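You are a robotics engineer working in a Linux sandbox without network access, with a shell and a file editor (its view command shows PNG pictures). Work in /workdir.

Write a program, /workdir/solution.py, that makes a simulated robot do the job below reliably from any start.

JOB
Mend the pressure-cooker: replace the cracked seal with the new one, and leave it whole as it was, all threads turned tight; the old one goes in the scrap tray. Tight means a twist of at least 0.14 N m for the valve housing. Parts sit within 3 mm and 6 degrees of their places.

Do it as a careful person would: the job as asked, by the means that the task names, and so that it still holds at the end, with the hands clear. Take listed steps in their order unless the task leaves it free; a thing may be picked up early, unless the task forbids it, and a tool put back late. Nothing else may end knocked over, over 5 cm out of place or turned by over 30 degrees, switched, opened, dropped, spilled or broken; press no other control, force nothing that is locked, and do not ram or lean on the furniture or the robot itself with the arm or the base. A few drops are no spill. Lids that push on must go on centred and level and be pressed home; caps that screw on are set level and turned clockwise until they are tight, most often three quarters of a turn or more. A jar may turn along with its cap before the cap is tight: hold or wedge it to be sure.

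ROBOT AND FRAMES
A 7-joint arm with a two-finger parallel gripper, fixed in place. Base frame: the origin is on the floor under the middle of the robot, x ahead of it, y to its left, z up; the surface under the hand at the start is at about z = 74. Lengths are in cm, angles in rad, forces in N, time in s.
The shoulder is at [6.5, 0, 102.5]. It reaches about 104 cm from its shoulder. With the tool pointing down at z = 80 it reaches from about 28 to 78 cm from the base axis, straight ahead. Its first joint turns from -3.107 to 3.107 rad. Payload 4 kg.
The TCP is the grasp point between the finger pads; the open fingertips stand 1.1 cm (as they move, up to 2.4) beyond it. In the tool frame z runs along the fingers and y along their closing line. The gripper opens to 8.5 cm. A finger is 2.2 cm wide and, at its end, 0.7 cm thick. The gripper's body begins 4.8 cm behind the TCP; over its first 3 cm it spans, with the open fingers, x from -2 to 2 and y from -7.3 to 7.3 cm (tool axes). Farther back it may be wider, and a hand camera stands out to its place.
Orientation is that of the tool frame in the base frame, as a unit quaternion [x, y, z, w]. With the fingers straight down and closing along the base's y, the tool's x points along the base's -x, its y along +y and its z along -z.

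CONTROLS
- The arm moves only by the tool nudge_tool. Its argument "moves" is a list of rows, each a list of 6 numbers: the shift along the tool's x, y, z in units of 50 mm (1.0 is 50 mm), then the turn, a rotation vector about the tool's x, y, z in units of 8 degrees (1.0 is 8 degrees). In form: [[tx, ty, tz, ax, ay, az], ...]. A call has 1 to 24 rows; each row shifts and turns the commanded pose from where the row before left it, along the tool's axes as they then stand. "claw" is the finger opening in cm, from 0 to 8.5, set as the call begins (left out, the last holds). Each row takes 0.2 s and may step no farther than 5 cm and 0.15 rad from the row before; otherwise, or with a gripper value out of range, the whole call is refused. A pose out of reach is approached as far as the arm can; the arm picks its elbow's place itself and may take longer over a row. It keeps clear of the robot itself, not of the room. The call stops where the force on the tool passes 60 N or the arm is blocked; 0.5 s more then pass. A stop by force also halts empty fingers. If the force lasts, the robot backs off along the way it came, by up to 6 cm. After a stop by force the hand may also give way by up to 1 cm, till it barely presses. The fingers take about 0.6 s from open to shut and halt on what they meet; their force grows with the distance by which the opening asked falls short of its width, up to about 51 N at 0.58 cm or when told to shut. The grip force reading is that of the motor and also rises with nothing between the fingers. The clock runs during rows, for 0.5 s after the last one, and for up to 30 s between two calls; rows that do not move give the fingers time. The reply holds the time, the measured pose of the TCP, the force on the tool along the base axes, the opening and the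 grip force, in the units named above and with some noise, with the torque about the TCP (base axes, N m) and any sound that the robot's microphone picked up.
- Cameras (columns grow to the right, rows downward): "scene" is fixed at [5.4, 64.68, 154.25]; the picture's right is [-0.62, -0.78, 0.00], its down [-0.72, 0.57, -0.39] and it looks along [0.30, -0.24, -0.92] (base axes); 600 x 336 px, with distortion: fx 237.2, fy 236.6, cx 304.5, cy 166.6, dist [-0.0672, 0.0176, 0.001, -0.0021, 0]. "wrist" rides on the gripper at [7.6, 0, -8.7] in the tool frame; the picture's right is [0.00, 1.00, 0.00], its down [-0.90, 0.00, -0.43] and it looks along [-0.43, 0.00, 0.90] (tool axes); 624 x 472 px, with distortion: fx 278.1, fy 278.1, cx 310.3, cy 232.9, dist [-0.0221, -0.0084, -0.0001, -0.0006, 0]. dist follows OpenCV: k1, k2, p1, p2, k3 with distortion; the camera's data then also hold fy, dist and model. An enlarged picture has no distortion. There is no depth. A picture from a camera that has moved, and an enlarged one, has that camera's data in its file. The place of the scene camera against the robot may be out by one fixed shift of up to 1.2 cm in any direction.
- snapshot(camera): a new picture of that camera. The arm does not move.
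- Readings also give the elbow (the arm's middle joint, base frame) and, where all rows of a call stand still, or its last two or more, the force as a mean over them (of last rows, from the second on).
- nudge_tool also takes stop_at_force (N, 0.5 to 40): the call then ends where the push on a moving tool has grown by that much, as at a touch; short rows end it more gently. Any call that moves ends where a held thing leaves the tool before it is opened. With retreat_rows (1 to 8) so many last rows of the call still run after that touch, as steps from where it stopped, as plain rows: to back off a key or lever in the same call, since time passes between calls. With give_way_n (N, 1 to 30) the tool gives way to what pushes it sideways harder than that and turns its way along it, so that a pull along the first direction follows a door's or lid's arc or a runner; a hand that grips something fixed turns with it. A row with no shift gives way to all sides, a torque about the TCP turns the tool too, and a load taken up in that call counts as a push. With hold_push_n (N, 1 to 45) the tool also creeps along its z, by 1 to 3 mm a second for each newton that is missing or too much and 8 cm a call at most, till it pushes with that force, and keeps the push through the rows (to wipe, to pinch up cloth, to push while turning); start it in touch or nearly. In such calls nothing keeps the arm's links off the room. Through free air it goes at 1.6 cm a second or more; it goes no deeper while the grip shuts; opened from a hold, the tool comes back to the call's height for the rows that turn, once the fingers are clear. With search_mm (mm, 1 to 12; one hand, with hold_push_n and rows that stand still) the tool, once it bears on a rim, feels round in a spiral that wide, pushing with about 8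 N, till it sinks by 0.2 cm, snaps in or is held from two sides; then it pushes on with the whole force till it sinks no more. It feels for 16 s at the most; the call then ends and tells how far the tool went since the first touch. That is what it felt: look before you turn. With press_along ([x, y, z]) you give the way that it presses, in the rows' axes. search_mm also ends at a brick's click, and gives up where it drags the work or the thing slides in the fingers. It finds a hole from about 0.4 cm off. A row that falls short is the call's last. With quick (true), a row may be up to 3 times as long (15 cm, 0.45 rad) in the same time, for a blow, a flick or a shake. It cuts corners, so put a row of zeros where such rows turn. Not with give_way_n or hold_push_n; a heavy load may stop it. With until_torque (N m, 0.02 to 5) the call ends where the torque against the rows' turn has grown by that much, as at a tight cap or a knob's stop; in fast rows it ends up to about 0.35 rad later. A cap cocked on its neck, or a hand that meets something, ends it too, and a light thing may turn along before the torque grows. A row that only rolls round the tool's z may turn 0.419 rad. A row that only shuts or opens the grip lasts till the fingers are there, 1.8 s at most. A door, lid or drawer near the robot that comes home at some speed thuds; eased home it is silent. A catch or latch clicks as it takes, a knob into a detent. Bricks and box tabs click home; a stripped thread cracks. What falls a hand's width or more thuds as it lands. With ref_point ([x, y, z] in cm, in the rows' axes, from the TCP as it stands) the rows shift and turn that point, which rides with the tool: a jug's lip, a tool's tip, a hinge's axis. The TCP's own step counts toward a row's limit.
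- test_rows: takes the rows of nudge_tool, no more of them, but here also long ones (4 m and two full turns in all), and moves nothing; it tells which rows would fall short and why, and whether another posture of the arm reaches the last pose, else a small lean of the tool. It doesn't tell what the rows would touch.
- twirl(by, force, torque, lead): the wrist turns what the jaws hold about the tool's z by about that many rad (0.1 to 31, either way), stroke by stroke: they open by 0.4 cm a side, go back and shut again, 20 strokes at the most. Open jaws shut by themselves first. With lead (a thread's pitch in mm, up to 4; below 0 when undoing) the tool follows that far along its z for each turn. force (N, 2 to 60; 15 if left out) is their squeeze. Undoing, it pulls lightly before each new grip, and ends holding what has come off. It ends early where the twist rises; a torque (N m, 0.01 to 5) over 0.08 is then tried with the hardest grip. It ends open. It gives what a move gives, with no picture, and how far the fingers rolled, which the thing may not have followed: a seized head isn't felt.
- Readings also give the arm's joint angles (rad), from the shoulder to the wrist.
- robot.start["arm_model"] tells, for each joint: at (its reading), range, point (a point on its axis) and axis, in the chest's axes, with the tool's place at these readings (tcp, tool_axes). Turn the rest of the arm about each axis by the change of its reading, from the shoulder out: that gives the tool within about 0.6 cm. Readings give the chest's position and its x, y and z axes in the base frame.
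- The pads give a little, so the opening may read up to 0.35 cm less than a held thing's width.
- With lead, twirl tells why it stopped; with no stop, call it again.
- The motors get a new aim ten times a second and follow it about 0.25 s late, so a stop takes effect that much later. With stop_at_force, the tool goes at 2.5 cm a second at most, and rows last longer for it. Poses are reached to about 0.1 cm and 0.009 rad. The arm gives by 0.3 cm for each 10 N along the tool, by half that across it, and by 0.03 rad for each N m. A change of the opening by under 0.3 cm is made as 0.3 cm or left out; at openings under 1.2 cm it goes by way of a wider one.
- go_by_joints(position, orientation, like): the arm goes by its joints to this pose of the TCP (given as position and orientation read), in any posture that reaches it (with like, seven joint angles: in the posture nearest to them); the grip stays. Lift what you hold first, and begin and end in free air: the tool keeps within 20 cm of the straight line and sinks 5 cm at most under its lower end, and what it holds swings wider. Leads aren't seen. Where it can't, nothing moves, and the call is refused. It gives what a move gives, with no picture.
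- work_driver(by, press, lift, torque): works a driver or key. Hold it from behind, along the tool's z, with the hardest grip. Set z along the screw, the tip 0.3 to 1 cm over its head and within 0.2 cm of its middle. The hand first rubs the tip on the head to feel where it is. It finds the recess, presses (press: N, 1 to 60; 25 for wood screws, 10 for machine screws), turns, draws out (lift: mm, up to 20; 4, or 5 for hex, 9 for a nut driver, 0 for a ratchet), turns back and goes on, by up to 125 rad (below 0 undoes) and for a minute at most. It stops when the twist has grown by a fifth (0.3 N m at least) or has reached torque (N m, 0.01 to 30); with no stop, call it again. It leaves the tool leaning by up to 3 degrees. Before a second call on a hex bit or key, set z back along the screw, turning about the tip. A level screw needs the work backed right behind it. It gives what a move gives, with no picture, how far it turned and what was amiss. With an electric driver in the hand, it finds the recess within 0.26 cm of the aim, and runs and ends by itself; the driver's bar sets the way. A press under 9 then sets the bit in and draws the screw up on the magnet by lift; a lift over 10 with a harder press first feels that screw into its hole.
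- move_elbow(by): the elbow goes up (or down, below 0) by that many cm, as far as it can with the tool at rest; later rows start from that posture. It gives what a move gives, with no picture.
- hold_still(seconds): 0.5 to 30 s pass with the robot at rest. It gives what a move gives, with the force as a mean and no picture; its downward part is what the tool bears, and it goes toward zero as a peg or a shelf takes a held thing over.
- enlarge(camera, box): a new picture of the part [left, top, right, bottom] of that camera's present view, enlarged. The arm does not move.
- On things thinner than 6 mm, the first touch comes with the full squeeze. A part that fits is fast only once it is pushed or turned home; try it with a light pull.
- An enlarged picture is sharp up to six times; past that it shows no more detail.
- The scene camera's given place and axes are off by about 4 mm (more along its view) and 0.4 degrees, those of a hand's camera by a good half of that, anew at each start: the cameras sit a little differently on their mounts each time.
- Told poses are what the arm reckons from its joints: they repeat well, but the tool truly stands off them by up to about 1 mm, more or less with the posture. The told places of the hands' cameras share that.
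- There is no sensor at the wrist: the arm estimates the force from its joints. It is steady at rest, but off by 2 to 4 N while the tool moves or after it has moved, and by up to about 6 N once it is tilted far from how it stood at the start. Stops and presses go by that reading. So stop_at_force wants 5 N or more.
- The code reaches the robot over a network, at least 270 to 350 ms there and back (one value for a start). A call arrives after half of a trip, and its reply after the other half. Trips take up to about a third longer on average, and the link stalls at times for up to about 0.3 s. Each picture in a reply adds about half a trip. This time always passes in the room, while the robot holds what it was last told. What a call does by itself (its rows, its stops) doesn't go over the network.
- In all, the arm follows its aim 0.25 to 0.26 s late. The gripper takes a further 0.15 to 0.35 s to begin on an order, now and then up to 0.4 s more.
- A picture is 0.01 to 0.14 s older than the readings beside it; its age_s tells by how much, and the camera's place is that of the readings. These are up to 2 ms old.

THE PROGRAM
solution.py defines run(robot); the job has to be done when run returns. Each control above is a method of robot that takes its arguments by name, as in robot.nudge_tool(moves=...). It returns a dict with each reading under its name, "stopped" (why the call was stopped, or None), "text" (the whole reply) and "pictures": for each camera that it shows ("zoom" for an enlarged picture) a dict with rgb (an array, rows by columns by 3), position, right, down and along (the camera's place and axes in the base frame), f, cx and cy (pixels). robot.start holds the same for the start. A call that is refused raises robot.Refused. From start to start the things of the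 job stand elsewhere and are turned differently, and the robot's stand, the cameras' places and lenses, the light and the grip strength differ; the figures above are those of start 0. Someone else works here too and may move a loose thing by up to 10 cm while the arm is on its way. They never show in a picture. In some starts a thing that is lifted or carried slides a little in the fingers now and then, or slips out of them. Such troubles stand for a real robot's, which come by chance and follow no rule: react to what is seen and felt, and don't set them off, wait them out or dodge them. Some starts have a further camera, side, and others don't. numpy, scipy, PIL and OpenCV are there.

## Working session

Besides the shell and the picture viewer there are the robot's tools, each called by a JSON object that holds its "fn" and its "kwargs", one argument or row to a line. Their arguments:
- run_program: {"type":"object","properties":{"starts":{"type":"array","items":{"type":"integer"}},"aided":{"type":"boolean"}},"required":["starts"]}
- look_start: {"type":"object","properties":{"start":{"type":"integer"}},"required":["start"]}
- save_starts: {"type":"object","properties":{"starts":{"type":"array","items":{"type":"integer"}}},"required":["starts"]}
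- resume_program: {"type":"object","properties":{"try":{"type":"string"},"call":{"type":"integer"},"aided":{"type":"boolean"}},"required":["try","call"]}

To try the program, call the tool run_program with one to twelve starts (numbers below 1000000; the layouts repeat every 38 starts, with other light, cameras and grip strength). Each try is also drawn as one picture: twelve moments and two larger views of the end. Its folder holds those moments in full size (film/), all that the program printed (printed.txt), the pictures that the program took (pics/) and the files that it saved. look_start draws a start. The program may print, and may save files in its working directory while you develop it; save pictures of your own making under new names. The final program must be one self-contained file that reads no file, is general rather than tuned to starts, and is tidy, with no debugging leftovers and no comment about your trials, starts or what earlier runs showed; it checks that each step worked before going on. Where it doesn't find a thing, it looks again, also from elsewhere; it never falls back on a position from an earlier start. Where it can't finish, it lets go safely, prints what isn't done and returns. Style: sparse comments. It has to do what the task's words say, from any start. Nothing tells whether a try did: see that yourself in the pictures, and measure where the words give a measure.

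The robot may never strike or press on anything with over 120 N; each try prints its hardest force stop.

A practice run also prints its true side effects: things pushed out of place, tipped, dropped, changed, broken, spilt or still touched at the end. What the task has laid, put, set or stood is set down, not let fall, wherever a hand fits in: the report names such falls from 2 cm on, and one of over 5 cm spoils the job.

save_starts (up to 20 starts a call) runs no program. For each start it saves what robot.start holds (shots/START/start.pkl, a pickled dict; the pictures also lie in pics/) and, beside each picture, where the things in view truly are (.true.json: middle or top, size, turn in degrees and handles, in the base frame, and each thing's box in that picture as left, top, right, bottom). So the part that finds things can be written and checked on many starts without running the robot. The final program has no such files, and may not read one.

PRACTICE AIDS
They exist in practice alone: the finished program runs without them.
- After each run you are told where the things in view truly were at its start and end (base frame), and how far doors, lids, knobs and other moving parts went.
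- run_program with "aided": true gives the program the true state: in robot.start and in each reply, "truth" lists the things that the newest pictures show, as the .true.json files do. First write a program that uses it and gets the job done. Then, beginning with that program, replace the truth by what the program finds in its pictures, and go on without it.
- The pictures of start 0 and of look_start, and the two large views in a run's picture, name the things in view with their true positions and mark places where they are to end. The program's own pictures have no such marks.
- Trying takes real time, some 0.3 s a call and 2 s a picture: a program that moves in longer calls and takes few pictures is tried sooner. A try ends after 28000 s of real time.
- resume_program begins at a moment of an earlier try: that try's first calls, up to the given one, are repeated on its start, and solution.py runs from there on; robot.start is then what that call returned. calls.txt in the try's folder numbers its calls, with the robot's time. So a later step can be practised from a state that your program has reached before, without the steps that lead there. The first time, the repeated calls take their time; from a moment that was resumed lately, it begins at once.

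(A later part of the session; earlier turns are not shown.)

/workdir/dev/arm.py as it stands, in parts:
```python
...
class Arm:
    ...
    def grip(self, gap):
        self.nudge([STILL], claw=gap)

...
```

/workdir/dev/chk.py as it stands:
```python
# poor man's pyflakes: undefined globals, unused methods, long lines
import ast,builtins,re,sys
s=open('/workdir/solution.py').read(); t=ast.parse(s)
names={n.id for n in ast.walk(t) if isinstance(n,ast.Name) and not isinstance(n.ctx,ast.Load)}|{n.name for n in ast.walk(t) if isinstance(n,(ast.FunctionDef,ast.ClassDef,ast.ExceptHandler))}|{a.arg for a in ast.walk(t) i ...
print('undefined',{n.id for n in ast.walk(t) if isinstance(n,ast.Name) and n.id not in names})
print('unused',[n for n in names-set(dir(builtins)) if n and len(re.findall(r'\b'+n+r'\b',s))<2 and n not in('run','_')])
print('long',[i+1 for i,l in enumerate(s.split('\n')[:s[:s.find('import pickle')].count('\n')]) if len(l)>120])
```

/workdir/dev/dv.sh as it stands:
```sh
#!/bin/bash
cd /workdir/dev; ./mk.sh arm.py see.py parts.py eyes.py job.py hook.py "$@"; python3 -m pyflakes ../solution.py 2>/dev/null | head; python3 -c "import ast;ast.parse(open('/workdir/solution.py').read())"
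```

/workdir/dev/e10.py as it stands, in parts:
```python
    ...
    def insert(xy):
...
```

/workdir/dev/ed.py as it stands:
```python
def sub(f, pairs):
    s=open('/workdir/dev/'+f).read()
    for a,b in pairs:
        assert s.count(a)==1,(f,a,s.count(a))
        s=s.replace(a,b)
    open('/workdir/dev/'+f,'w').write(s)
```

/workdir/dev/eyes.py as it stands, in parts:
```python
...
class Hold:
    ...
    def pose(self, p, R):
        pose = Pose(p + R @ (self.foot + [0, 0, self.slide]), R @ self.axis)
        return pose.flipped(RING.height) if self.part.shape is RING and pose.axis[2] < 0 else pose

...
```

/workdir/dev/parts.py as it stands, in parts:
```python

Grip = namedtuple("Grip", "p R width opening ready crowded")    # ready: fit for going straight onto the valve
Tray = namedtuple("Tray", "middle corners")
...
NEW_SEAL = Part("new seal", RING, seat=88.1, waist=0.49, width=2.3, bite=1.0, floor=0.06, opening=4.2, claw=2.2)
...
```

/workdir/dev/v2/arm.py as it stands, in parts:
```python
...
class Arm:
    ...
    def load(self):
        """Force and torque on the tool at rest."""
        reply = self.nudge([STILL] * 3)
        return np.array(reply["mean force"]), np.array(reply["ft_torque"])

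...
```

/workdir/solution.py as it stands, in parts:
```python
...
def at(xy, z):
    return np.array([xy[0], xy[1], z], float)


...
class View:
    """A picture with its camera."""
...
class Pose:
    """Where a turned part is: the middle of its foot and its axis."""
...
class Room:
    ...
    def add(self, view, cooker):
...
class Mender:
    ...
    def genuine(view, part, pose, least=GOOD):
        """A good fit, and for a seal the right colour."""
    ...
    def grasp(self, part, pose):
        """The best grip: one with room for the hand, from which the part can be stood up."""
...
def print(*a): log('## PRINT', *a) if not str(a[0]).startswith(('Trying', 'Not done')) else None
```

```bash
cd /workdir/dev; cat job.py
```

```text
class Mender:
    def __init__(self, robot):
        self.arm = Arm(robot)
        self.eyes, self.room = Eyes(self.arm), Room()
        self.valve = self.tray = None
        self.stack = [OLD_SEAL, PLUNGER, HOUSING, HOOD]    # what is seated on the valve
        self.places = {}                                   # where the parts were last
        self.bad_spots, self.bad_grips = [], []
        self.scrapped = self.shaken = False

    def work(self):
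        self.persist(3, self.find_cooker)
        self.persist(4, self.calibrate)
        self.places[NEW_SEAL] = self.persist(2, self.search, NEW_SEAL)
        while self.stack:
            part = self.stack.pop()
            self.places[part] = Pose(at(self.valve, part.seat))
            self.persist(8, self.clear_away, part)
        self.scrapped = True
        for _ in range(8):
            if len(self.stack) < len(FITTING_ORDER):
                self.persist(9, self.fit_next)
        self.persist(4, self.check_scrap)

    def persist(self, tries, step, *args):
        for left in range(tries, 0, -1):
            try:
                if left < tries:
                    self.back_off()
                return step(*args)
            except Trouble as trouble:
                if left == 1:
                    raise
                print(f"Trying again: {trouble}.")

    def back_off(self):
        arm, self.shaken = self.arm, True
        if arm.hold:
            hold, arm.hold = arm.hold, None
            self.places[hold.part] = Pose(self.ground(arm.p))
            arm.nudge([STILL] * 5)
            if arm.holding():
                arm.hold = hold
        elif arm.holding():
            arm.grip(min(arm.gap + 1.5, 8.5))
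        arm.rise(self.carry_height())

    def let_go(self):
        """Leave nothing in the hand, and the hand clear of everything."""
        self.back_off()
        if self.arm.hold:
            self.put_down(self.free_spot())
        self.arm.rise(104)

    # The work place

    def ground(self, p):
        r = apart(p, self.valve)
        if r < 10.7:
            return at(p, np.interp(r, *LID_PROFILE))
        inside = self.tray and cv2.pointPolygonTest(self.tray.corners, (float(p[0]), float(p[1])), False) > 0
        return at(p, TRAY_FLOOR if inside else TABLE)

    def on_valve(self, part, pose):
        middle = part.middle(pose)
        return apart(middle, self.valve) < 0.3 + 0.55 * part.shape.radius and middle[2] > SPIGOT_FOOT

    def others(self, part):
        """The other loose parts and their poses."""
        return [(other, pose) for other, pose in self.places.items() if other is not part and other not in self.stack]

    def occupied(self, points):
        """Which of these points may be inside the table, the cooker or another fixture."""
        away, z = apart(points, self.valve), points[..., 2]
        by_handles = (away < 28) & (z > LID_RIM - 4) & (z < SPIGOT_TOP)
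        borne = by_handles | self.room.covered(points)
        cooker = (away < 12) & (z < np.interp(away, *LID_PROFILE)) | (away < 3.5) & (z < CLEAR - 1.5)
        return (z < TABLE) | cooker | (away > 12) & (z < TALLEST) & borne & ~self.room.free(points)

    def crowding(self, p, R, opening, part, pose):
        """How many points of the open hand may meet something on its way in."""
        tip = tip_reach(opening)
        fingers = [(x, side * (opening / 2 + out), tip - back) for x in (-1.3, 1.3) for side in (-1, 1)
                   for out, back in ((1.1, 1.3), (1.5, 3.0), (3.0, 4.5))]
        way = np.array([np.zeros(3), standoff(R), standoff(R) + 6 * UP])
        points = p + np.r_[fingers, HAND] @ R.T + way[:, None]
        beside = apart(points, part.middle(pose)) > part.shape.radius + 0.7
        met = self.occupied(points) & (beside | (apart(points, self.valve) < 12))
        for other, place in self.others(part):
            met |= np.linalg.norm(points - other.middle(place), axis=-1) < max(1.3 * other.shape.radius, 2.0) + 0.7
        return met.any(0).sum()

    def free_spot(self):
        """A roomy place on the table for the held part, near the cooker and in easy reach."""
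        arm, part = self.arm, self.arm.hold.part
        cells = at(self.valve, TABLE) + grid(70, 1.0)
        free = self.room.free(cells)
        for other, pose in self.others(part):
            free &= apart(cells, other.middle(pose)) > other.shape.radius
        room, cells = ndimage.distance_transform_edt(free).ravel(), cells.reshape(-1, 3)
        away, reach = apart(cells, self.valve), apart(cells, arm.shoulder)
        short = [9.5 - room, 21 - away, reach - 64, 39 - reach, 30 * (np.abs(arm.bearing(cells)) - SIDE)]
        short += [0.05 * (20 - self.room.inland(cells)), *(8 - apart(cells, spot) for spot in self.bad_spots)]
        cost = away + 10 * np.maximum(short, 0).sum(0) + 1000 * (room < 4)
        lean, lacking = part.stance(arm.hold.axis)
        if lacking or not -0.1 < lean < 0.5:
            # Turning a part over takes the whole range of lean, which the arm has at only one distance.
            lane = np.abs(reach - 53.5) < 0.5
            cost[lane] += [10 * sum(self.crowding(cell + 3 * UP, arm.facing(cell, 0, lean), 7.0, part, Pose(cell))
                                    for lean in LEANS) - 900 for cell in cells[lane]]
        return cells[cost.argmin()]

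    # Moving about

    def carry_height(self):
        arm = self.arm
        return CLEAR - (arm.hold.lowest(arm.R) if arm.hold else -2.4)

    def hop(self, p, R, gently=False, **options):
        """Up, across over whatever is in the way, and down."""
        arm = self.arm
        if apart(arm.p, p) > 1.5 or turned(arm.R, R) > 0.4:
            height = self.carry_height()
            way = np.linspace(at(arm.p, CLEAR), at(p, CLEAR), 12)[:, None] + circle(6, 8)
            if self.occupied(way).sum() > 6:
                height += TALLEST - CLEAR
            above = at(p, max(p[2], height))
            arm.rise(height)
            arm.travel(above, arm.lean_out(above, R), **options)
        if gently:
            options["stop_at_force"] = 12
        if np.linalg.norm(arm.p - p) > 0.4 or turned(arm.R, R) > 0.02 or options:
            arm.travel(p, R, **options)

    def over_valve(self, roll=0.0, **options):
        arm, p = self.arm, at(self.valve, 96.5)
        arm.rise(p[2])
        self.hop(p, arm.lean_out(p, arm.facing(p, roll), STRETCH + 0.7), **options)
        arm.nudge([STILL])

    def hover(self, grip):
        self.bad_grips.append(grip)
        self.hop(grip.p + standoff(grip.R), grip.R, grip.crowded, claw=grip.opening)
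        self.bad_grips.pop()
        self.arm.nudge([STILL])

    # Looking

    def survey(self, bearing, reach, height):
        """Look down on the table from high up. Returns the picture, and whether the cooker is in it."""
        arm = self.arm
        arm.rise(TALLEST + 3)
        if abs(arm.bearing(arm.p)) > SIDE:
            p = at(arm.shoulder + apart(arm.p, arm.shoulder) * heading(0.9 * np.sign(arm.p[1])), arm.p[2])
            arm.swing_to(p, arm.lean_out(p, arm.facing(p)))
        p = at(arm.shoulder + reach * heading(bearing), height)
        arm.swing_to(p, arm.lean_out(p, arm.facing(p, lean=0.25)))
        arm.nudge([STILL], **({} if arm.hold else {"claw": 8.5}))
        view = self.eyes.picture()
        lid = spot_lid([view], arm.shoulder)
        if lid.score > 0.55 and (self.valve is None or apart(lid.foot, self.valve) > 1.5):
            self.valve = at(refine(view, LID, lid, leeway(0.3), grains=(0.3,)).foot, 0)
        tray, whole = spot_tray(view)
        if whole or not self.tray:
            self.tray = tray
        self.room.add(view, p if self.valve is None else self.valve)
        return view, lid.score > 0.55

    def survey_round(self, near):
        bearing = np.clip(self.arm.bearing(near), 0.05 - SIDE, SIDE - 0.05)
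        for aside, reach, height in ((0, 52, 114), (-0.45, 52, 114), (0.45, 52, 114), (0, 76, 108), (0, 40, 112),
                                     (-0.9, 52, 114), (0.9, 52, 114)):
            if abs(bearing + aside) < SIDE:
                yield self.survey(bearing + aside, reach, height)

    def find_cooker(self):
        cameras = self.arm.robot.start["pictures"]
        fixed = [View(self.arm.call("snapshot", camera=name)["pictures"][name]) for name in cameras if name != "wrist"]
        near = spot_lid(fixed, self.arm.shoulder).foot if self.valve is None else self.valve
        if not any(found for _, found in self.survey_round(near)):
            raise Trouble("the cooker is not to be seen")
        for view in fixed:
            self.room.add(view, self.valve)

    def calibrate(self):
        """Find the camera's true place on the hand from three views of the hood."""
        equations, seen = [], []
        self.eyes.shift = np.zeros(3)
        for roll in (-1.9, 1.9, 0.0):
            guess = Pose(at(self.valve, HOOD.seat))
            self.over_valve(roll)
            view = self.eyes.zoom(HOOD.shape.hull(guess, 1.8))
            rough = best_fit(view, HOOD.shape, [Pose(guess.foot + z * UP) for z in (0, -0.4, 0.4)], 1.6,
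                             leeway(0.15, 0.2))
            pose = refine(view, HOOD.shape, rough, leeway(0.05, 0.1), grains=(0.04, 0.02))
            if pose.score < GOOD:
                self.find_cooker()
                raise Trouble("the hood is not where it seemed")
            equations.append(np.hstack([-view.R, np.eye(3)[:, :2]]))
            seen.append(pose.foot - HOOD.seat * UP)
            if len(seen) == 1:
                self.valve = at(pose.foot, 0)
        equations, seen = np.vstack(equations), np.concatenate(seen)
        solution = np.linalg.lstsq(equations, seen, rcond=None)[0]
        if np.abs(equations @ solution - seen).max() > 0.15:
            raise Trouble("the views of the hood disagree")
        self.eyes.shift, self.valve = solution[:3], at(solution[3:], 0)

    def hide_behind_valve(self, view, middle):
        below = valve_shape(self.stack)
        view.blockers.append(lambda points: below.holds(Pose(at(middle, SPIGOT_FOOT)), points))

    @staticmethod
    def genuine(view, part, pose, least=GOOD):
        """A good fit, and for a seal the right colour."""
        if part.shape is RING and pose.score > least:
            points = RING.skin().outline(pose, view, 1500)[0]
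            if len(points) < 10:
                return False
            red, green, _ = np.median(view.colours(points), 0)
            return green < 0.9 * red and (green < 0.55 * red) == (part is NEW_SEAL)
        return pose.score > least

    def examine(self, part, guesses, span, slack, least=GOOD):
        """The part's pose in a close picture, or None if it is not there."""
        view = self.eyes.zoom(np.concatenate([part.shape.hull(guess, span) for guess in guesses]))
        if self.on_valve(part, guesses[0]):
            self.hide_behind_valve(view, self.valve)
        pose = best_fit(view, part.shape, guesses, span, slack)
        afloat = part.shape.hull(pose)[:, 2].min() - self.ground(part.middle(pose))[2]
        borne = self.on_valve(part, pose) or abs(afloat) < 1.2
        return pose if borne and self.genuine(view, part, pose, least) else None

    def examine_place(self, part, place, span):
        """Look for the part about this place, in any attitude."""
        if apart(place, self.valve) < 2.0:
            half, axes = part.shape.height / 2, [UP, *(unit(UP + lean) for lean in circle(0.35, 6))]
            guesses = [Pose(at(self.valve, z + half) - half * axis, axis)
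                       for z in np.arange(part.seat, part.seat + 2.5, 0.6) for axis in axes]
        else:
            guesses = part.rests(self.ground(place), circle(1.0, 20))
        return self.examine(part, guesses, span, leeway(0.15, 0.2, 0.08, 0.1))

    def examine_seated(self, part, span):
        """Fit the whole valve with this part on it. Returns the part's own pose, or None if it is not there."""
        shape, guess = valve_shape([*self.stack, part]), Pose(at(self.valve, SPIGOT_FOOT))
        view = self.eyes.zoom(shape.hull(guess, span))
        middle = at(best_fit(view, shape, [guess], span, leeway(0.1)).foot, 0)
        self.hide_behind_valve(view, middle)
        seated = Pose(at(middle, part.seat))
        tight = refine(view, part.shape, seated, leeway(0.025), (0.03, 0.02))
        loose = refine(view, part.shape, seated, leeway(0.05, 0.15, 0.03), (0.05, 0.03, 0.02))
        near = loose.tilt < 0.1 and np.abs(part.middle(loose) - part.middle(seated)).max() < 0.26
        if self.genuine(view, part, loose, GOOD - 0.08) and (near or tight.score > loose.score - 0.05):
            self.valve = middle
            return seated
        return None

    def at_rest(self, part, pose):
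        """The exact pose of a part that seems to rest on its seat, the table or the tray's floor, else None."""
        if self.on_valve(part, pose):
            return Pose(at(self.valve, part.seat)) if pose.tilt < 0.1 and abs(pose.foot[2] - part.seat) < 0.2 else None
        middle = part.middle(pose)
        floor = self.ground(middle)[2]
        rest = part.nearest_rest(pose, floor)
        level = floor < LID_RIM and abs(part.middle(rest)[2] - middle[2]) < 1.2
        return rest if level and rest.axis @ pose.axis > 0.95 else None

    def review(self, part, pose, sure):
        """Look again at a part, either to learn its pose exactly or just to see that it is still there."""
        rest = self.at_rest(part, pose)
        span, least = (0.6, GOOD - 0.12) if sure else (1.5, GOOD)
        if rest and self.on_valve(part, rest):
            return self.examine_seated(part, span)
        guesses = [rest or pose]
        if part in (HOUSING, HOOD) and not (sure or self.on_valve(part, pose)):
            guesses.append(guesses[0].flipped(part.shape.height))
        yaw = 0.08 if abs(pose.axis[2]) < 0.8 else 0.0
        slack = leeway(0.1, yaw=yaw) if rest else leeway(0.1, 0.15, 0.06, yaw)
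        return self.examine(part, guesses, span, slack, least)

    def search(self, part, mistaken=()):
        """Look for a part on the table, in the tray and on the cooker, from one side after another."""
        near = self.places[part].foot if part in self.places else self.valve
        known = [other.shape.hull(pose, 0.5) for other, pose in self.others(part)]
        taken = [*mistaken, *(hull.mean(0) for hull in known)]
        for view, _ in self.survey_round(near):
            oddments = self.room.oddments(view, near, known)
            suspects = [(place, 2.2) for place in oddments if apart(place, self.valve) > 10.7][:8]
            suspects.insert(1, (self.valve, 0.5))
            suspects += [(self.valve + way, 4.0) for way in circle(6.5, 6)]
            suspects += [(self.tray.middle, 5.5)] if self.tray else []
            for place, span in suspects:
                if not view.shows(self.ground(place)):
                    continue
                self.hop(view.p, view.R)
                pose = self.examine_place(part, place, span)
< truncated lines 300-329 >
            back = self.valve - 3.0 * heading(arm.bearing(self.valve))
            self.hop(*self.carrying_to(at(back, height)))
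            arm.nudge([STILL])
            guess = Pose(at(self.valve, SPIGOT_FOOT))
            view = self.eyes.zoom(shape.hull(guess, 1.0))
            held = arm.hold.pose(view.p, view.R)
            view.blockers.append(lambda points: arm.hold.part.shape.holds(held, points))
            pose = best_fit(view, shape, [guess], 1.2, leeway(0.1))
            if pose.score < GOOD - 0.1:
                self.find_cooker()
                continue
            self.valve = at(pose.foot, 0)
            if apart(pose.foot, guess.foot) < 0.6:
                return
        raise Trouble("the valve does not look as it should")

    def sight_tray(self):
        for attempt in range(4):
            if not self.tray or attempt == 2:
                self.tray = None
                if not any(self.tray for _ in self.survey_round(self.valve)):
                    break
            self.hop(*self.eyes.vantage(self.tray.middle, 32))
            self.tray, whole = spot_tray(self.eyes.picture())
            if whole:
                return self.tray.middle
        raise Trouble("the scrap tray is not to be seen")

    def in_tray(self, pose):
        if OLD_SEAL.middle(pose)[2] > TRAY_FLOOR + 1.8:
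            return False
        around = at(pose.foot, TRAY_FLOOR) + circle(2.2)
        hue, colour, _ = self.eyes.zoom(around).hues(around).T
        return np.mean((np.abs(hue - 26) < 10) & (colour > 90)) > 0.6

    # Taking and putting

    def grasp(self, part, pose):
        """The best grip: one with room for the hand, from which the part can be stood up."""
        arm, mounted = self.arm, self.on_valve(part, pose)
        rolls, leans = np.arange(-6, 7) * 0.4, np.linspace(*LEANS, 33)
        if mounted:
            rolls, leans = [0.0], np.arange(0, 0.7, 0.02)
        elif abs(pose.axis[2]) < 0.8:
            along = direction(pose.axis) - arm.bearing(pose.foot)
            rolls = [roll for roll in wrap(along + np.arange(4) * np.pi / 2) if abs(roll) < 2.7]
        above_valve, options = at(self.valve, CLEAR + 2.7), []
        for roll in rolls:
            for lean in leans:
                R = arm.facing(pose.foot, roll, lean)
                later, lacking = part.stance(pose.axis @ R)
                ready = not lacking and -0.3 < later < 0.7 and arm.reaches(
                    above_valve, arm.facing(above_valve, 0, later), STRETCH + 0.7)
                cost = 10 * abs(roll) + 20 * abs(lean) + 3 * min(turned(R, arm.R), 1) + 30 * (not ready)
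                options.append((cost + 75 * lacking + 80 * abs(later - np.clip(later, *LEANS)), R, ready))
        # Pulling upward far out takes more than the shoulder has, unless the hand leans outward.
        limit = 60 if mounted and part not in (PLUNGER, HOUSING) else STRETCH
        support = part.seat if mounted else self.ground(part.middle(pose))[2]
        best, least = None, np.inf
        for cost, R, ready in sorted(options, key=lambda option: option[0]):
            if cost >= least:
                break
            p, width = part.pinch(pose, R, support, 0.5 if mounted else 1.1)
            if arm.reaches(p, R, limit) and arm.reaches(p + standoff(R), R, STRETCH + 0.7):
                opening = max(part.opening, width + 1.6)
                crowding = 0 if mounted else self.crowding(p, R, opening, part, pose)
                failures = sum(apart(bad.p, p) < 3 and turned(bad.R, R) < 0.5 for bad in self.bad_grips)
                cost += 12 * crowding + 60 * failures * (not mounted)
                if cost < least:
                    best, least = Grip(p, R, width, opening, ready, crowding > 0), cost
        if not best:
            raise Trouble(f"the {part.name} is out of reach")
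        return best

    def follow(self):
        """Make sure of the held part, and of how it sits in the fingers."""
        arm = self.arm
        if not arm.holding():
            raise Trouble(f"the {arm.hold.part.name} has slipped out")
        return arm.hold.follow()

    def reach_round(self, part, pose, grip):
        """Bring the open fingers round a part and see that it is still there."""
        arm = self.arm
        if self.on_valve(part, pose):
            self.hop(at(grip.p, arm.p[2]), grip.R)
        elif turned(arm.R, grip.R) > 0.1 or apart(arm.p - standoff(grip.R), grip.p) > 0.5:
            self.hover(grip)
        if not arm.line(grip.p, grip.R, step=0.5, stop_at_force=12)["stopped"]:
            arm.settle(grip.p, grip.R, 0.1)
        elif np.linalg.norm(arm.p - grip.p) > 0.5:
            raise Trouble(f"something is in the way of the {part.name}")
        seen = self.review(part, pose, sure=True)
        if not seen or seen.axis @ pose.axis < 0.9:
            raise Trouble(f"the {part.name} is not between the fingers")
        if apart(seen.foot, pose.foot) > 0.15:
            arm.settle(arm.p + at(seen.foot - pose.foot, 0), grip.R, 0.1)
        self.places[part] = seen
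        return seen

    def close(self, part, width, claw):
        arm, opening = self.arm, min(self.arm.gap, 8.5)
        arm.grip(claw)
        if not arm.holding() or abs(arm.gap - width) > 0.45:
            arm.grip(opening)
            raise Trouble(f"the fingers missed the {part.name}")

    def pull(self, **options):
        """Draw the held part up off the valve. If it is still fast, go back down and return False."""
        arm = self.arm
        start, burden = arm.p, arm.burden()
        way = 2.5 if arm.hold.part.shape is RING else 1.5
        fast = arm.line(start + way * UP, step=0.15, **options)["stopped"] or arm.burden() > burden + 9
        self.follow()
        if not fast and arm.p[2] - start[2] - arm.hold.slide > 0.7:
            return True
        arm.line(start + max(arm.hold.slide, 0) * UP, step=0.3, stop_at_force=30)
        arm.hold = None
        return False

    def take(self, part, pose):
        arm, mounted, grip = self.arm, self.on_valve(part, pose), self.grasp(part, pose)
        self.bad_grips.append(grip)
        pose = self.reach_round(part, pose, grip)
        if mounted and part is HOUSING:
            self.unscrew(pose.foot[2])
        else:
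            self.close(part, grip.width, min(part.claw, 1.9) if mounted else part.claw)
            arm.hold = Hold(part, pose, self.eyes)
            if mounted and not self.pull():
                raise Trouble(f"the {part.name} does not come off")
        self.bad_grips.pop()
        arm.rise(self.carry_height() if mounted else arm.p[2] + 3)
        self.follow()

    def carrying_to(self, foot):
        """The tool pose that stands the held part upright with its foot here."""
        arm = self.arm
        R = arm.facing(foot, lean=arm.hold.part.stance(arm.hold.axis)[0])
        return foot - arm.hold.pose(np.zeros(3), R).foot, R

    def lower(self, height):
        """Let the held part down till it bears. Returns how far above that height it is then."""
        arm, hold = self.arm, self.arm.hold
        for _ in range(2):
            arm.line(at(arm.p, height - 0.8 - hold.lowest(arm.R)), step=0.3, stop_at_force=6)
            self.follow()
            above = arm.p[2] + hold.lowest(arm.R) - height
            if above < 0.3:
                break
        return above

    def release(self, rise):
        arm, hold = self.arm, self.arm.hold
        self.places[hold.part], arm.hold = hold.pose(arm.p, arm.R), None
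        arm.grip(arm.gap + 1.6)
        arm.rise(arm.p[2] + rise)

    def put_down(self, spot, leans=LEANS):
        arm, hold, part = self.arm, self.arm.hold, self.arm.hold.part
        R = arm.facing(spot, hold.endwise * np.pi / 2, np.clip(part.stance(hold.axis)[0], *leans))
        R = arm.lean_out(spot + 6 * UP, R)
        p = at(spot - part.middle(hold.pose(np.zeros(3), R)), spot[2] - hold.lowest(R))
        self.hop(p + 3 * UP, R)
        self.follow()
        arm.line(at(p, spot[2] + 0.7 - hold.lowest(R)), R, step=0.5, stop_at_force=10)
        if self.lower(spot[2]) > 1.9:
            self.bad_spots.append(spot)
            raise Trouble(f"the {part.name} met something above the table")
        self.release(6)
        self.places[part] = part.nearest_rest(self.places[part], spot[2])

    def clear_away(self, part):
        """Bring the cracked seal into the tray, or another part to stand ready on the table, from wherever it is."""
        for _ in range(6):
            if self.arm.hold and part is OLD_SEAL:
                self.put_down(self.sight_tray(), (0.0, 0.5))
            elif self.arm.hold:
                self.put_down(self.free_spot())
            pose = self.find(part)
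            if part is OLD_SEAL and self.in_tray(pose):
                return pose
            standing = pose.tilt < 0.1 and pose.foot[2] < TRAY_FLOOR + 0.3
            if part is not OLD_SEAL and standing and self.grasp(part, pose).ready:
                return pose
            self.take(part, pose)
        raise Trouble(f"the {part.name} does not stay where it is put")

    def check_scrap(self):
        if not self.arm.hold:
            self.hop(*self.eyes.vantage(self.places[OLD_SEAL].foot, 34))
            pose = self.examine(OLD_SEAL, [self.places[OLD_SEAL]], 2.0, leeway(0.1, 0.1))
            if pose and self.in_tray(pose):
                return
        self.scrapped = False
        self.clear_away(OLD_SEAL)
        self.scrapped = True

    # The valve

    def regrip(self, roll):
        """Open, swing the wrist back, and take the housing again."""
        arm = self.arm
        arm.grip(5.2)
        arm.roll(arm.roll_now() - roll)
        arm.settle(at(self.valve, 90.4), arm.facing(self.valve, roll))
        self.close(HOUSING, HOUSING.width, 0.0)

    def unscrew(self, height):
        for _ in range(12):
            self.regrip(-STROKE / 2)
            self.arm.roll(-STROKE, lead=PITCH)
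            height = min(height + PITCH * STROKE / (2 * np.pi), THREAD_START + 0.1)
            if height > THREAD_START:
                self.arm.hold = Hold(HOUSING, Pose(at(self.valve, height)), self.eyes)
                if self.pull(stop_at_force=7):
                    return
        raise Trouble("the housing does not come undone")

    def screw(self):
        """Turn the housing till the twist rises, and again rises at once."""
        arm, angle, stops = self.arm, 0.0, 0
        self.regrip(STROKE / 2)
        while angle < 30 and stops < (2 if angle > 15 else 4):
            if arm.roll_now() < 0.7 - STROKE / 2:
                self.regrip(STROKE / 2)
            before, near_end = arm.roll_now(), angle > 13
            reply = arm.roll(min(before + STROKE / 2, 2.8 if near_end else STROKE), 0.12 if near_end else 0.24,
                             PITCH, until_torque=0.3)
            gained = max(before - arm.roll_now(), 0.02)
            angle += gained
            stops = (stops + 1 if gained < 0.3 else 1) if reply["stopped"] else 0
        arm.grip(HOUSING.opening)
        if not 15 < angle < 30:
            raise Trouble("the housing does not get tight" if angle > 15 else "the housing jams on its thread")

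    def press(self, gap, top, force):
        """Push straight down with the fingertips. Returns the height at which they came to bear."""
        arm = self.arm
        p = at(self.valve, top + tip_reach(gap) + 0.35)
        R = arm.lean_out(p, arm.facing(p), STRETCH + 0.9)
        arm.line(p + 0.5 * UP, R, claw=gap)
        arm.settle(p, R)
        for push in (12, force):
            # The arm gives way outward under load; pressing a little inward makes up for it.
            arm.nudge([STILL] * 8, hold_push_n=push, press_along=[-0.15, 0.0, 1.0])
        height = arm.p[2] - tip_reach(gap)
        arm.rise(96)
        return height

    def offer(self, part, rest):
        """Carry the held part to the valve and let it down to where it rests by itself."""
        arm, top = self.arm, SPIGOT_FOOT + valve_shape(self.stack).height
        self.sight_valve(max(top + 1.5, 92.5))
        for height in (top + 1.5, top + 0.4):
            if not self.follow():
                raise Trouble(f"the {part.name} has shifted in the fingers")
            p, R = self.carrying_to(at(self.valve, height))
            arm.line(p, R)
        arm.settle(p, R, 0.05)
        if part is NEW_SEAL:
            self.follow()
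            arm.line(self.carrying_to(at(self.valve, rest))[0], R, stop_at_force=8)
        elif self.lower(rest) > 0.35:
            raise Trouble(f"the {part.name} does not go down onto the valve")

    def seat_seal(self):
        self.release(3)
        perched = self.examine(NEW_SEAL, [Pose(at(self.valve, SPIGOT_TOP - 0.25))], 0.5, leeway(0.1, 0.2, 0.1))
        if not perched or perched.tilt > 0.3 or apart(NEW_SEAL.middle(perched), self.valve) > 0.5:
            raise Trouble("the new seal does not sit on the spigot")
        top = perched.point(RING.height)[2] + perched.tilt
        if not any(self.press(1.5, top, 42) < NEW_SEAL.seat + 1.2 for _ in range(2)):
            raise Trouble("the new seal does not go home")

    def seat_hood(self):
        self.release(5)
        self.arm.heard = ""
        for force in (42, 45):
            self.press(3.0, HOOD.seat + HOOD.shape.height + 0.2, force)
            if "snap" in self.arm.heard:
                return
        raise Trouble("the hood did not click")

    def confirm(self, part):
        """Count the part as fitted if it is seen on its seat."""
        self.over_valve(claw=max(part.opening, 5.0))
        if not self.examine_seated(part, 1.5):
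            raise Trouble(f"the {part.name} is not seated")
        self.stack.append(part)

    def fit_next(self):
        part = FITTING_ORDER[len(self.stack)]
        pose = self.clear_away(part)
        if self.shaken and part is HOUSING:
            # The plunger only rests on its seat, so a mishap may have knocked it off.
            self.confirm(self.stack.pop())
            pose = self.find(part)
        self.shaken = False
        self.take(part, pose)
        self.offer(part, {NEW_SEAL: SPIGOT_TOP - 0.15, HOUSING: THREAD_START}.get(part, part.seat))
        if part is NEW_SEAL:
            self.seat_seal()
        elif part is PLUNGER:
            self.release(3)
        elif part is HOUSING:
            self.arm.hold, self.places[part] = None, Pose(at(self.valve, part.seat))
            self.screw()
        else:
            self.seat_hood()
        self.confirm(part)
        self.shaken = False


def run(robot):
    mender = Mender(robot)
    for step in (mender.work, lambda: mender.persist(4, mender.let_go)):
        try:
            step()
        except Trouble as trouble:
            print(f"Stopped: {trouble}.")
    if not mender.scrapped:
        print("Not done: the cracked seal is not in the scrap tray.")
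    for part in FITTING_ORDER:
        if part not in mender.stack:
            print(f"Not done: the {part.name} has not been fitted.")
```

```bash
cd /workdir/dev; sed -n 296,334p job.py; cat hook.py; cat ed.py; cat hl.sh
```

```text
                if not view.shows(self.ground(place)):
                    continue
                self.hop(view.p, view.R)
                pose = self.examine_place(part, place, span)
                if pose and all(apart(part.middle(pose), other) > 1.2 for other in taken):
                    self.hop(*self.eyes.vantage(self.ground(part.middle(pose)), 38))
                    again = self.examine_place(part, part.middle(pose), 1.2)
                    if again and apart(part.middle(again), part.middle(pose)) < 1.5:
                        return again
        raise Trouble(f"the {part.name} is not to be seen")

    def find(self, part):
        """Hover over a part and see exactly where it is."""
        mistaken = []
        for attempt in range(7):
            guess = self.at_rest(part, self.places[part]) or self.places[part]
            if self.on_valve(part, guess):
                self.over_valve(claw=part.opening)
            else:
                self.hover(self.grasp(part, guess))
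            pose = self.review(part, guess, sure=False)
            if pose and apart(pose.foot, guess.foot) < 0.8 and pose.axis @ guess.axis > 0.95:
                self.places[part] = pose
                return pose
            pose = pose or self.examine_place(part, part.middle(guess), 2.5)
            if not pose and attempt:
                mistaken.append(part.middle(guess))
            self.places[part] = pose or self.search(part, mistaken)
        raise Trouble(f"the {part.name} does not show clearly")

    def sight_valve(self, height):
        """With a part in hand, see where the valve is from a little way back."""
        arm, shape = self.arm, valve_shape(self.stack)
        for _ in range(3):
            back = self.valve - 3.0 * heading(arm.bearing(self.valve))
            self.hop(*self.carrying_to(at(back, height)))
            arm.nudge([STILL])
            guess = Pose(at(self.valve, SPIGOT_FOOT))
            view = self.eyes.zoom(shape.hull(guess, 1.0))


import pickle, time, traceback
LOG = open('log.txt', 'w')
def log(*a): LOG.write(' '.join(map(str, a)) + '\n'); LOG.flush()
TR, REC, NOW = {}, [], [0.0]
TN = {'cracked seal': 'cracked seal', 'new seal': 'new seal', 'plunger': 'valve plunger', 'housing': 'valve housing', 'hood': 'steam hood'}
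def f2(v): return np.round(v, 2).tolist()
def show(x):
    if isinstance(x, Pose): return f'Pose({f2(x.foot)} tilt {np.degrees(x.tilt):.0f} s={x.score:.2f})'
    if isinstance(x, Part): return x.name
    if isinstance(x, np.ndarray): return str(f2(x)) if x.size < 5 else 'arr'
    if isinstance(x, (list, tuple)): return '[' + ','.join(show(y) for y in x[:2]) + ('..' if len(x) > 2 else '') + ']'
    if isinstance(x, float): return '%.2f' % x
    return str(x)[:40]
_call = Arm.call
def call(self, control, **args):
    try: r = _call(self, control, **args)
    except Trouble as e:
        log(f"  t={self.state['clock']} {control} RAISED {e} p={self.state['position']} heard={self.heard[-30:]}"); NOW[0] = self.state['clock']; raise
    for t in r.get('truth', []) or []: TR[t['name']] = dict(t, t=NOW[0])
    if 'position' in r:
        NOW[0] = r['clock']
        std = ('joints allow','stopped','mean force','clock','position','orientation','wrist_force','ft_torque','finger_gap','grasp_force','joint angles','elbow','chest position','chest axes')
        extra = [l[:110] for l in r['text'].split('\n') if l and not l.startswith(std)]
        a = {k: (f2(v) if isinstance(v, float) else v) for k, v in args.items() if k not in ('moves', 'press_along', 'orientation', 'like')}
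        log(f"  t={r['clock']} {control[:5]}{len(args.get('moves',[]))} {a or ''} p={r['position']} F={r['wrist_force']} Tz={r['ft_torque'][2]} gap={r['finger_gap']} g={r['grasp_force']} j={np.round(r['joint angles'],2).tolist()} {(r['stopped'] or '')[:200]} {extra or ''}")
    return r
Arm.call = call
_placed = Eyes.placed
def placed(self, picture):
    v = _placed(self, picture); v.n = len(REC)
    q = dict(picture); q['rgb'] = cv2.imencode('.jpg', picture['rgb'][:, :, ::-1], [1, 95])[1]
    REC.append(dict(pic=q, p=v.p, R=v.R, eye=v.eye.copy(), gap=self.arm.gap, t=NOW[0], fits=[], truth=dict(TR)))
    return v
Eyes.placed = placed
_best = best_fit
def best_fit(view, shape, guesses, span, slack):
    t = time.process_time(); f = _best(view, shape, guesses, span, slack)
    REC[view.n]['fits'].append((shape.rings, shape.rims, f.foot, f.axis, f.score))
    log(f'   fit pic{view.n} n={len(guesses)} span={span} {show(f)} d={f2(f.foot - guesses[0].foot)} cpu={time.process_time() - t:.1f}')
    return f
def traced(cls, name, entry=True):
    fn = getattr(cls, name)
    def wrapper(self, *a, **k):
        if entry: log(f'# t={NOW[0]} {name}', *map(show, a))
        try: out = fn(self, *a, **k)
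        except Trouble as e:
            if not getattr(e, 'logged', 0): log(f'## t={NOW[0]} TROUBLE in {name}: {e}'); e.logged = 1
            raise
        more = ''
        if name.startswith('examine') and out and TN[a[0].name] in TR:
            t = TR[TN[a[0].name]]; more = f"err={f2(out.point(a[0].shape.height / 2) - t['centre'])} ttilt={t.get('tilt')}"
        if name == 'calibrate': more = f'shift={f2(self.eyes.shift)} valve={f2(self.valve)}'
        if name == 'sight_valve': more = f'valve={f2(self.valve)}'
        if name == 'sight_tray': more = ''
        if cls is Hold: more = f'slide={self.slide:.2f} foot={f2(self.foot)} axis={f2(self.axis)}'
        if name == 'grasp': more = f'{f2(out.p)} roll={self.arm.split(out.p, out.R)[1]:.2f} lean={np.arcsin(out.R[2, 0]):.2f} w={out.width:.1f} ready={int(out.ready)} crowded={int(out.crowded)}'
        if (out is not None and name != 'grasp') or more or name.startswith('examine'): log(f'#   {name} -> {show(out) if name != "grasp" else ""} {more}')
        return out
    setattr(cls, name, wrapper)
for n in 'find_cooker calibrate search find sight_valve sight_tray take put_down unscrew screw press offer fit_next confirm check_scrap back_off survey lower clear_away'.split(): traced(Mender, n)
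for n in 'examine examine_seated grasp free_spot in_tray pull'.split(): traced(Mender, n, False)
traced(Hold, 'follow', False)
_roll = Arm.roll
def roll(self, *a, **k):
    b = self.roll_now(); r = _roll(self, *a, **k)
    if 'until_torque' in k: log(f"#   gained {b - self.roll_now():.2f} {'*' if r['stopped'] else ''}")
    return r
Arm.roll = roll
_run = run
def run(robot):
    try: _run(robot)
    except Exception: log('## CRASH', traceback.format_exc()); print('CRASH')
    finally: log('## END', NOW[0]); pickle.dump(REC, open('rec.pkl', 'wb'))
def sub(f, pairs):
    s=open('/workdir/dev/'+f).read()
    for a,b in pairs:
        assert s.count(a)==1,(f,a,s.count(a))
        s=s.replace(a,b)
    open('/workdir/dev/'+f,'w').write(s)
#!/bin/bash
# hl.sh run t0 t1 [w] [maxlines]: high-level log
awk -v a=$2 -v b=$3 '{if (match($0,/^(#+| ) t=[0-9.]+/)) {s=substr($0,RSTART,RLENGTH); sub(/.*t=/,"",s); t=s+0}} t>=a && t<=b && !/^  t=/ && !/examine -> None/' /workdir/runs/$1/log.txt | sed 's/, /,/g; s/ cpu=.*//' | cut -c1-${4:-150} | head -${5:-50}
```

```bash
cd /workdir/dev; cat > e1.py <<'EOF'
from ed import sub
sub('parts.py', [('Grip = namedtuple("Grip", "p R width opening ready crowded")', 'Grip = namedtuple("Grip", "p R width opening ready")')])
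sub('job.py', [
('grip.R, grip.crowded, claw=grip.opening)', 'grip.R, gently=True, claw=grip.opening)'),
('Grip(p, R, width, opening, ready, crowding > 0)', 'Grip(p, R, width, opening, ready)'),
('''            return green < 0.9 * red and (green < 0.55 * red) == (part is NEW_SEAL)
        return pose.score > least
''', '''            return green < 0.9 * red and (green < 0.55 * red) == (part is NEW_SEAL)
        return pose.score > least - 0.1 * (part.shape.glossy and abs(pose.axis[2]) < 0.5)
'''),
])
sub('hook.py', [(' crowded={int(out.crowded)}', '')])
EOF
python3 e1.py; grep -n "crowded" *.py | head; cat scr.py | head -30; ./dv.sh; python3 chk.py | head
```

```text
e1.py:2:sub('parts.py', [('Grip = namedtuple("Grip", "p R width opening ready crowded")', 'Grip = namedtuple("Grip", "p R width opening ready")')])
e1.py:4:('grip.R, grip.crowded, claw=grip.opening)', 'grip.R, gently=True, claw=grip.opening)'),
e1.py:12:sub('hook.py', [(' crowded={int(out.crowded)}', '')])
pl.py:26:        out.append(('e' if e else 's')+'%.1f'%np.arcsin(g.R[2,0])+('C%d'%m.crowding(g.p,g.R,g.opening,part,pose) if g.crowded else ''))
import re,sys,glob
for d in sorted(glob.glob(f'/workdir/runs/{sys.argv[1]}_start*')):
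    L=open(d+'/log.txt').read().split('\n'); idx=[i for i,l in enumerate(L) if l.endswith(' screw')]
    for i in idx:
        out=[];j7=None;tot=0
        for l in L[i+1:]:
            if l.startswith('#') and not l.startswith('#  '): break
            m=re.search(r'Tz=(\S+) gap=(\S+) g=(\S+) j=\[(.*?)\]',l)
            if not m: continue
            j=[float(x) for x in m[4].split(',')]
            if 'until_torque' in l:
                tot+=j7-j[6]; out.append(f"{tot:.1f}:{float(m[1]):.2f}{'*' if 'torque grew' in l else ''}")
            elif "'claw': 0.0" in l or ("'claw': 6.0" in l): out.append(f'({float(m[1]):.2f})')
            elif float(m[3])>10 and 'nudge' in l: out.append(f'[{float(m[1]):.2f}]')
            j7=j[6]
        print(d.split('start')[1],' '.join(out[-9:]))
undefined set()
unused []
long []
```

```bash
cd /workdir/dev; sed -i "s/ if g.crowded else ''))/ if m.crowding(g.p,g.R,g.opening,part,pose) else ''))/" pl.py; python3 - <<'EOF'
import pickle,sys
sys.path.insert(0,'/workdir')
import os; os.chdir('/tmp')
import solution as S
st=pickle.load(open('/workdir/shots/0/start.pkl','rb'))
class R:
    start=st
    class Refused(Exception): pass
m=S.Mender(R)
import numpy as np
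m.valve=S.at([55,10],0)
v=S.View(st['pictures']['wrist']); m.room.add(v,m.valve)
g=m.grasp(S.HOOD,S.Pose([50,-15,74])); print(g.p,g.ready)
print(m.genuine(v,S.HOOD,S.Pose([0,0,0],[1,0,0],0.45)), m.genuine(v,S.HOOD,S.Pose([0,0,0],[0,0,1],0.45)))
EOF
```

```text
[ 49.95825237 -15.13530149  77.53122211] False
True False
```

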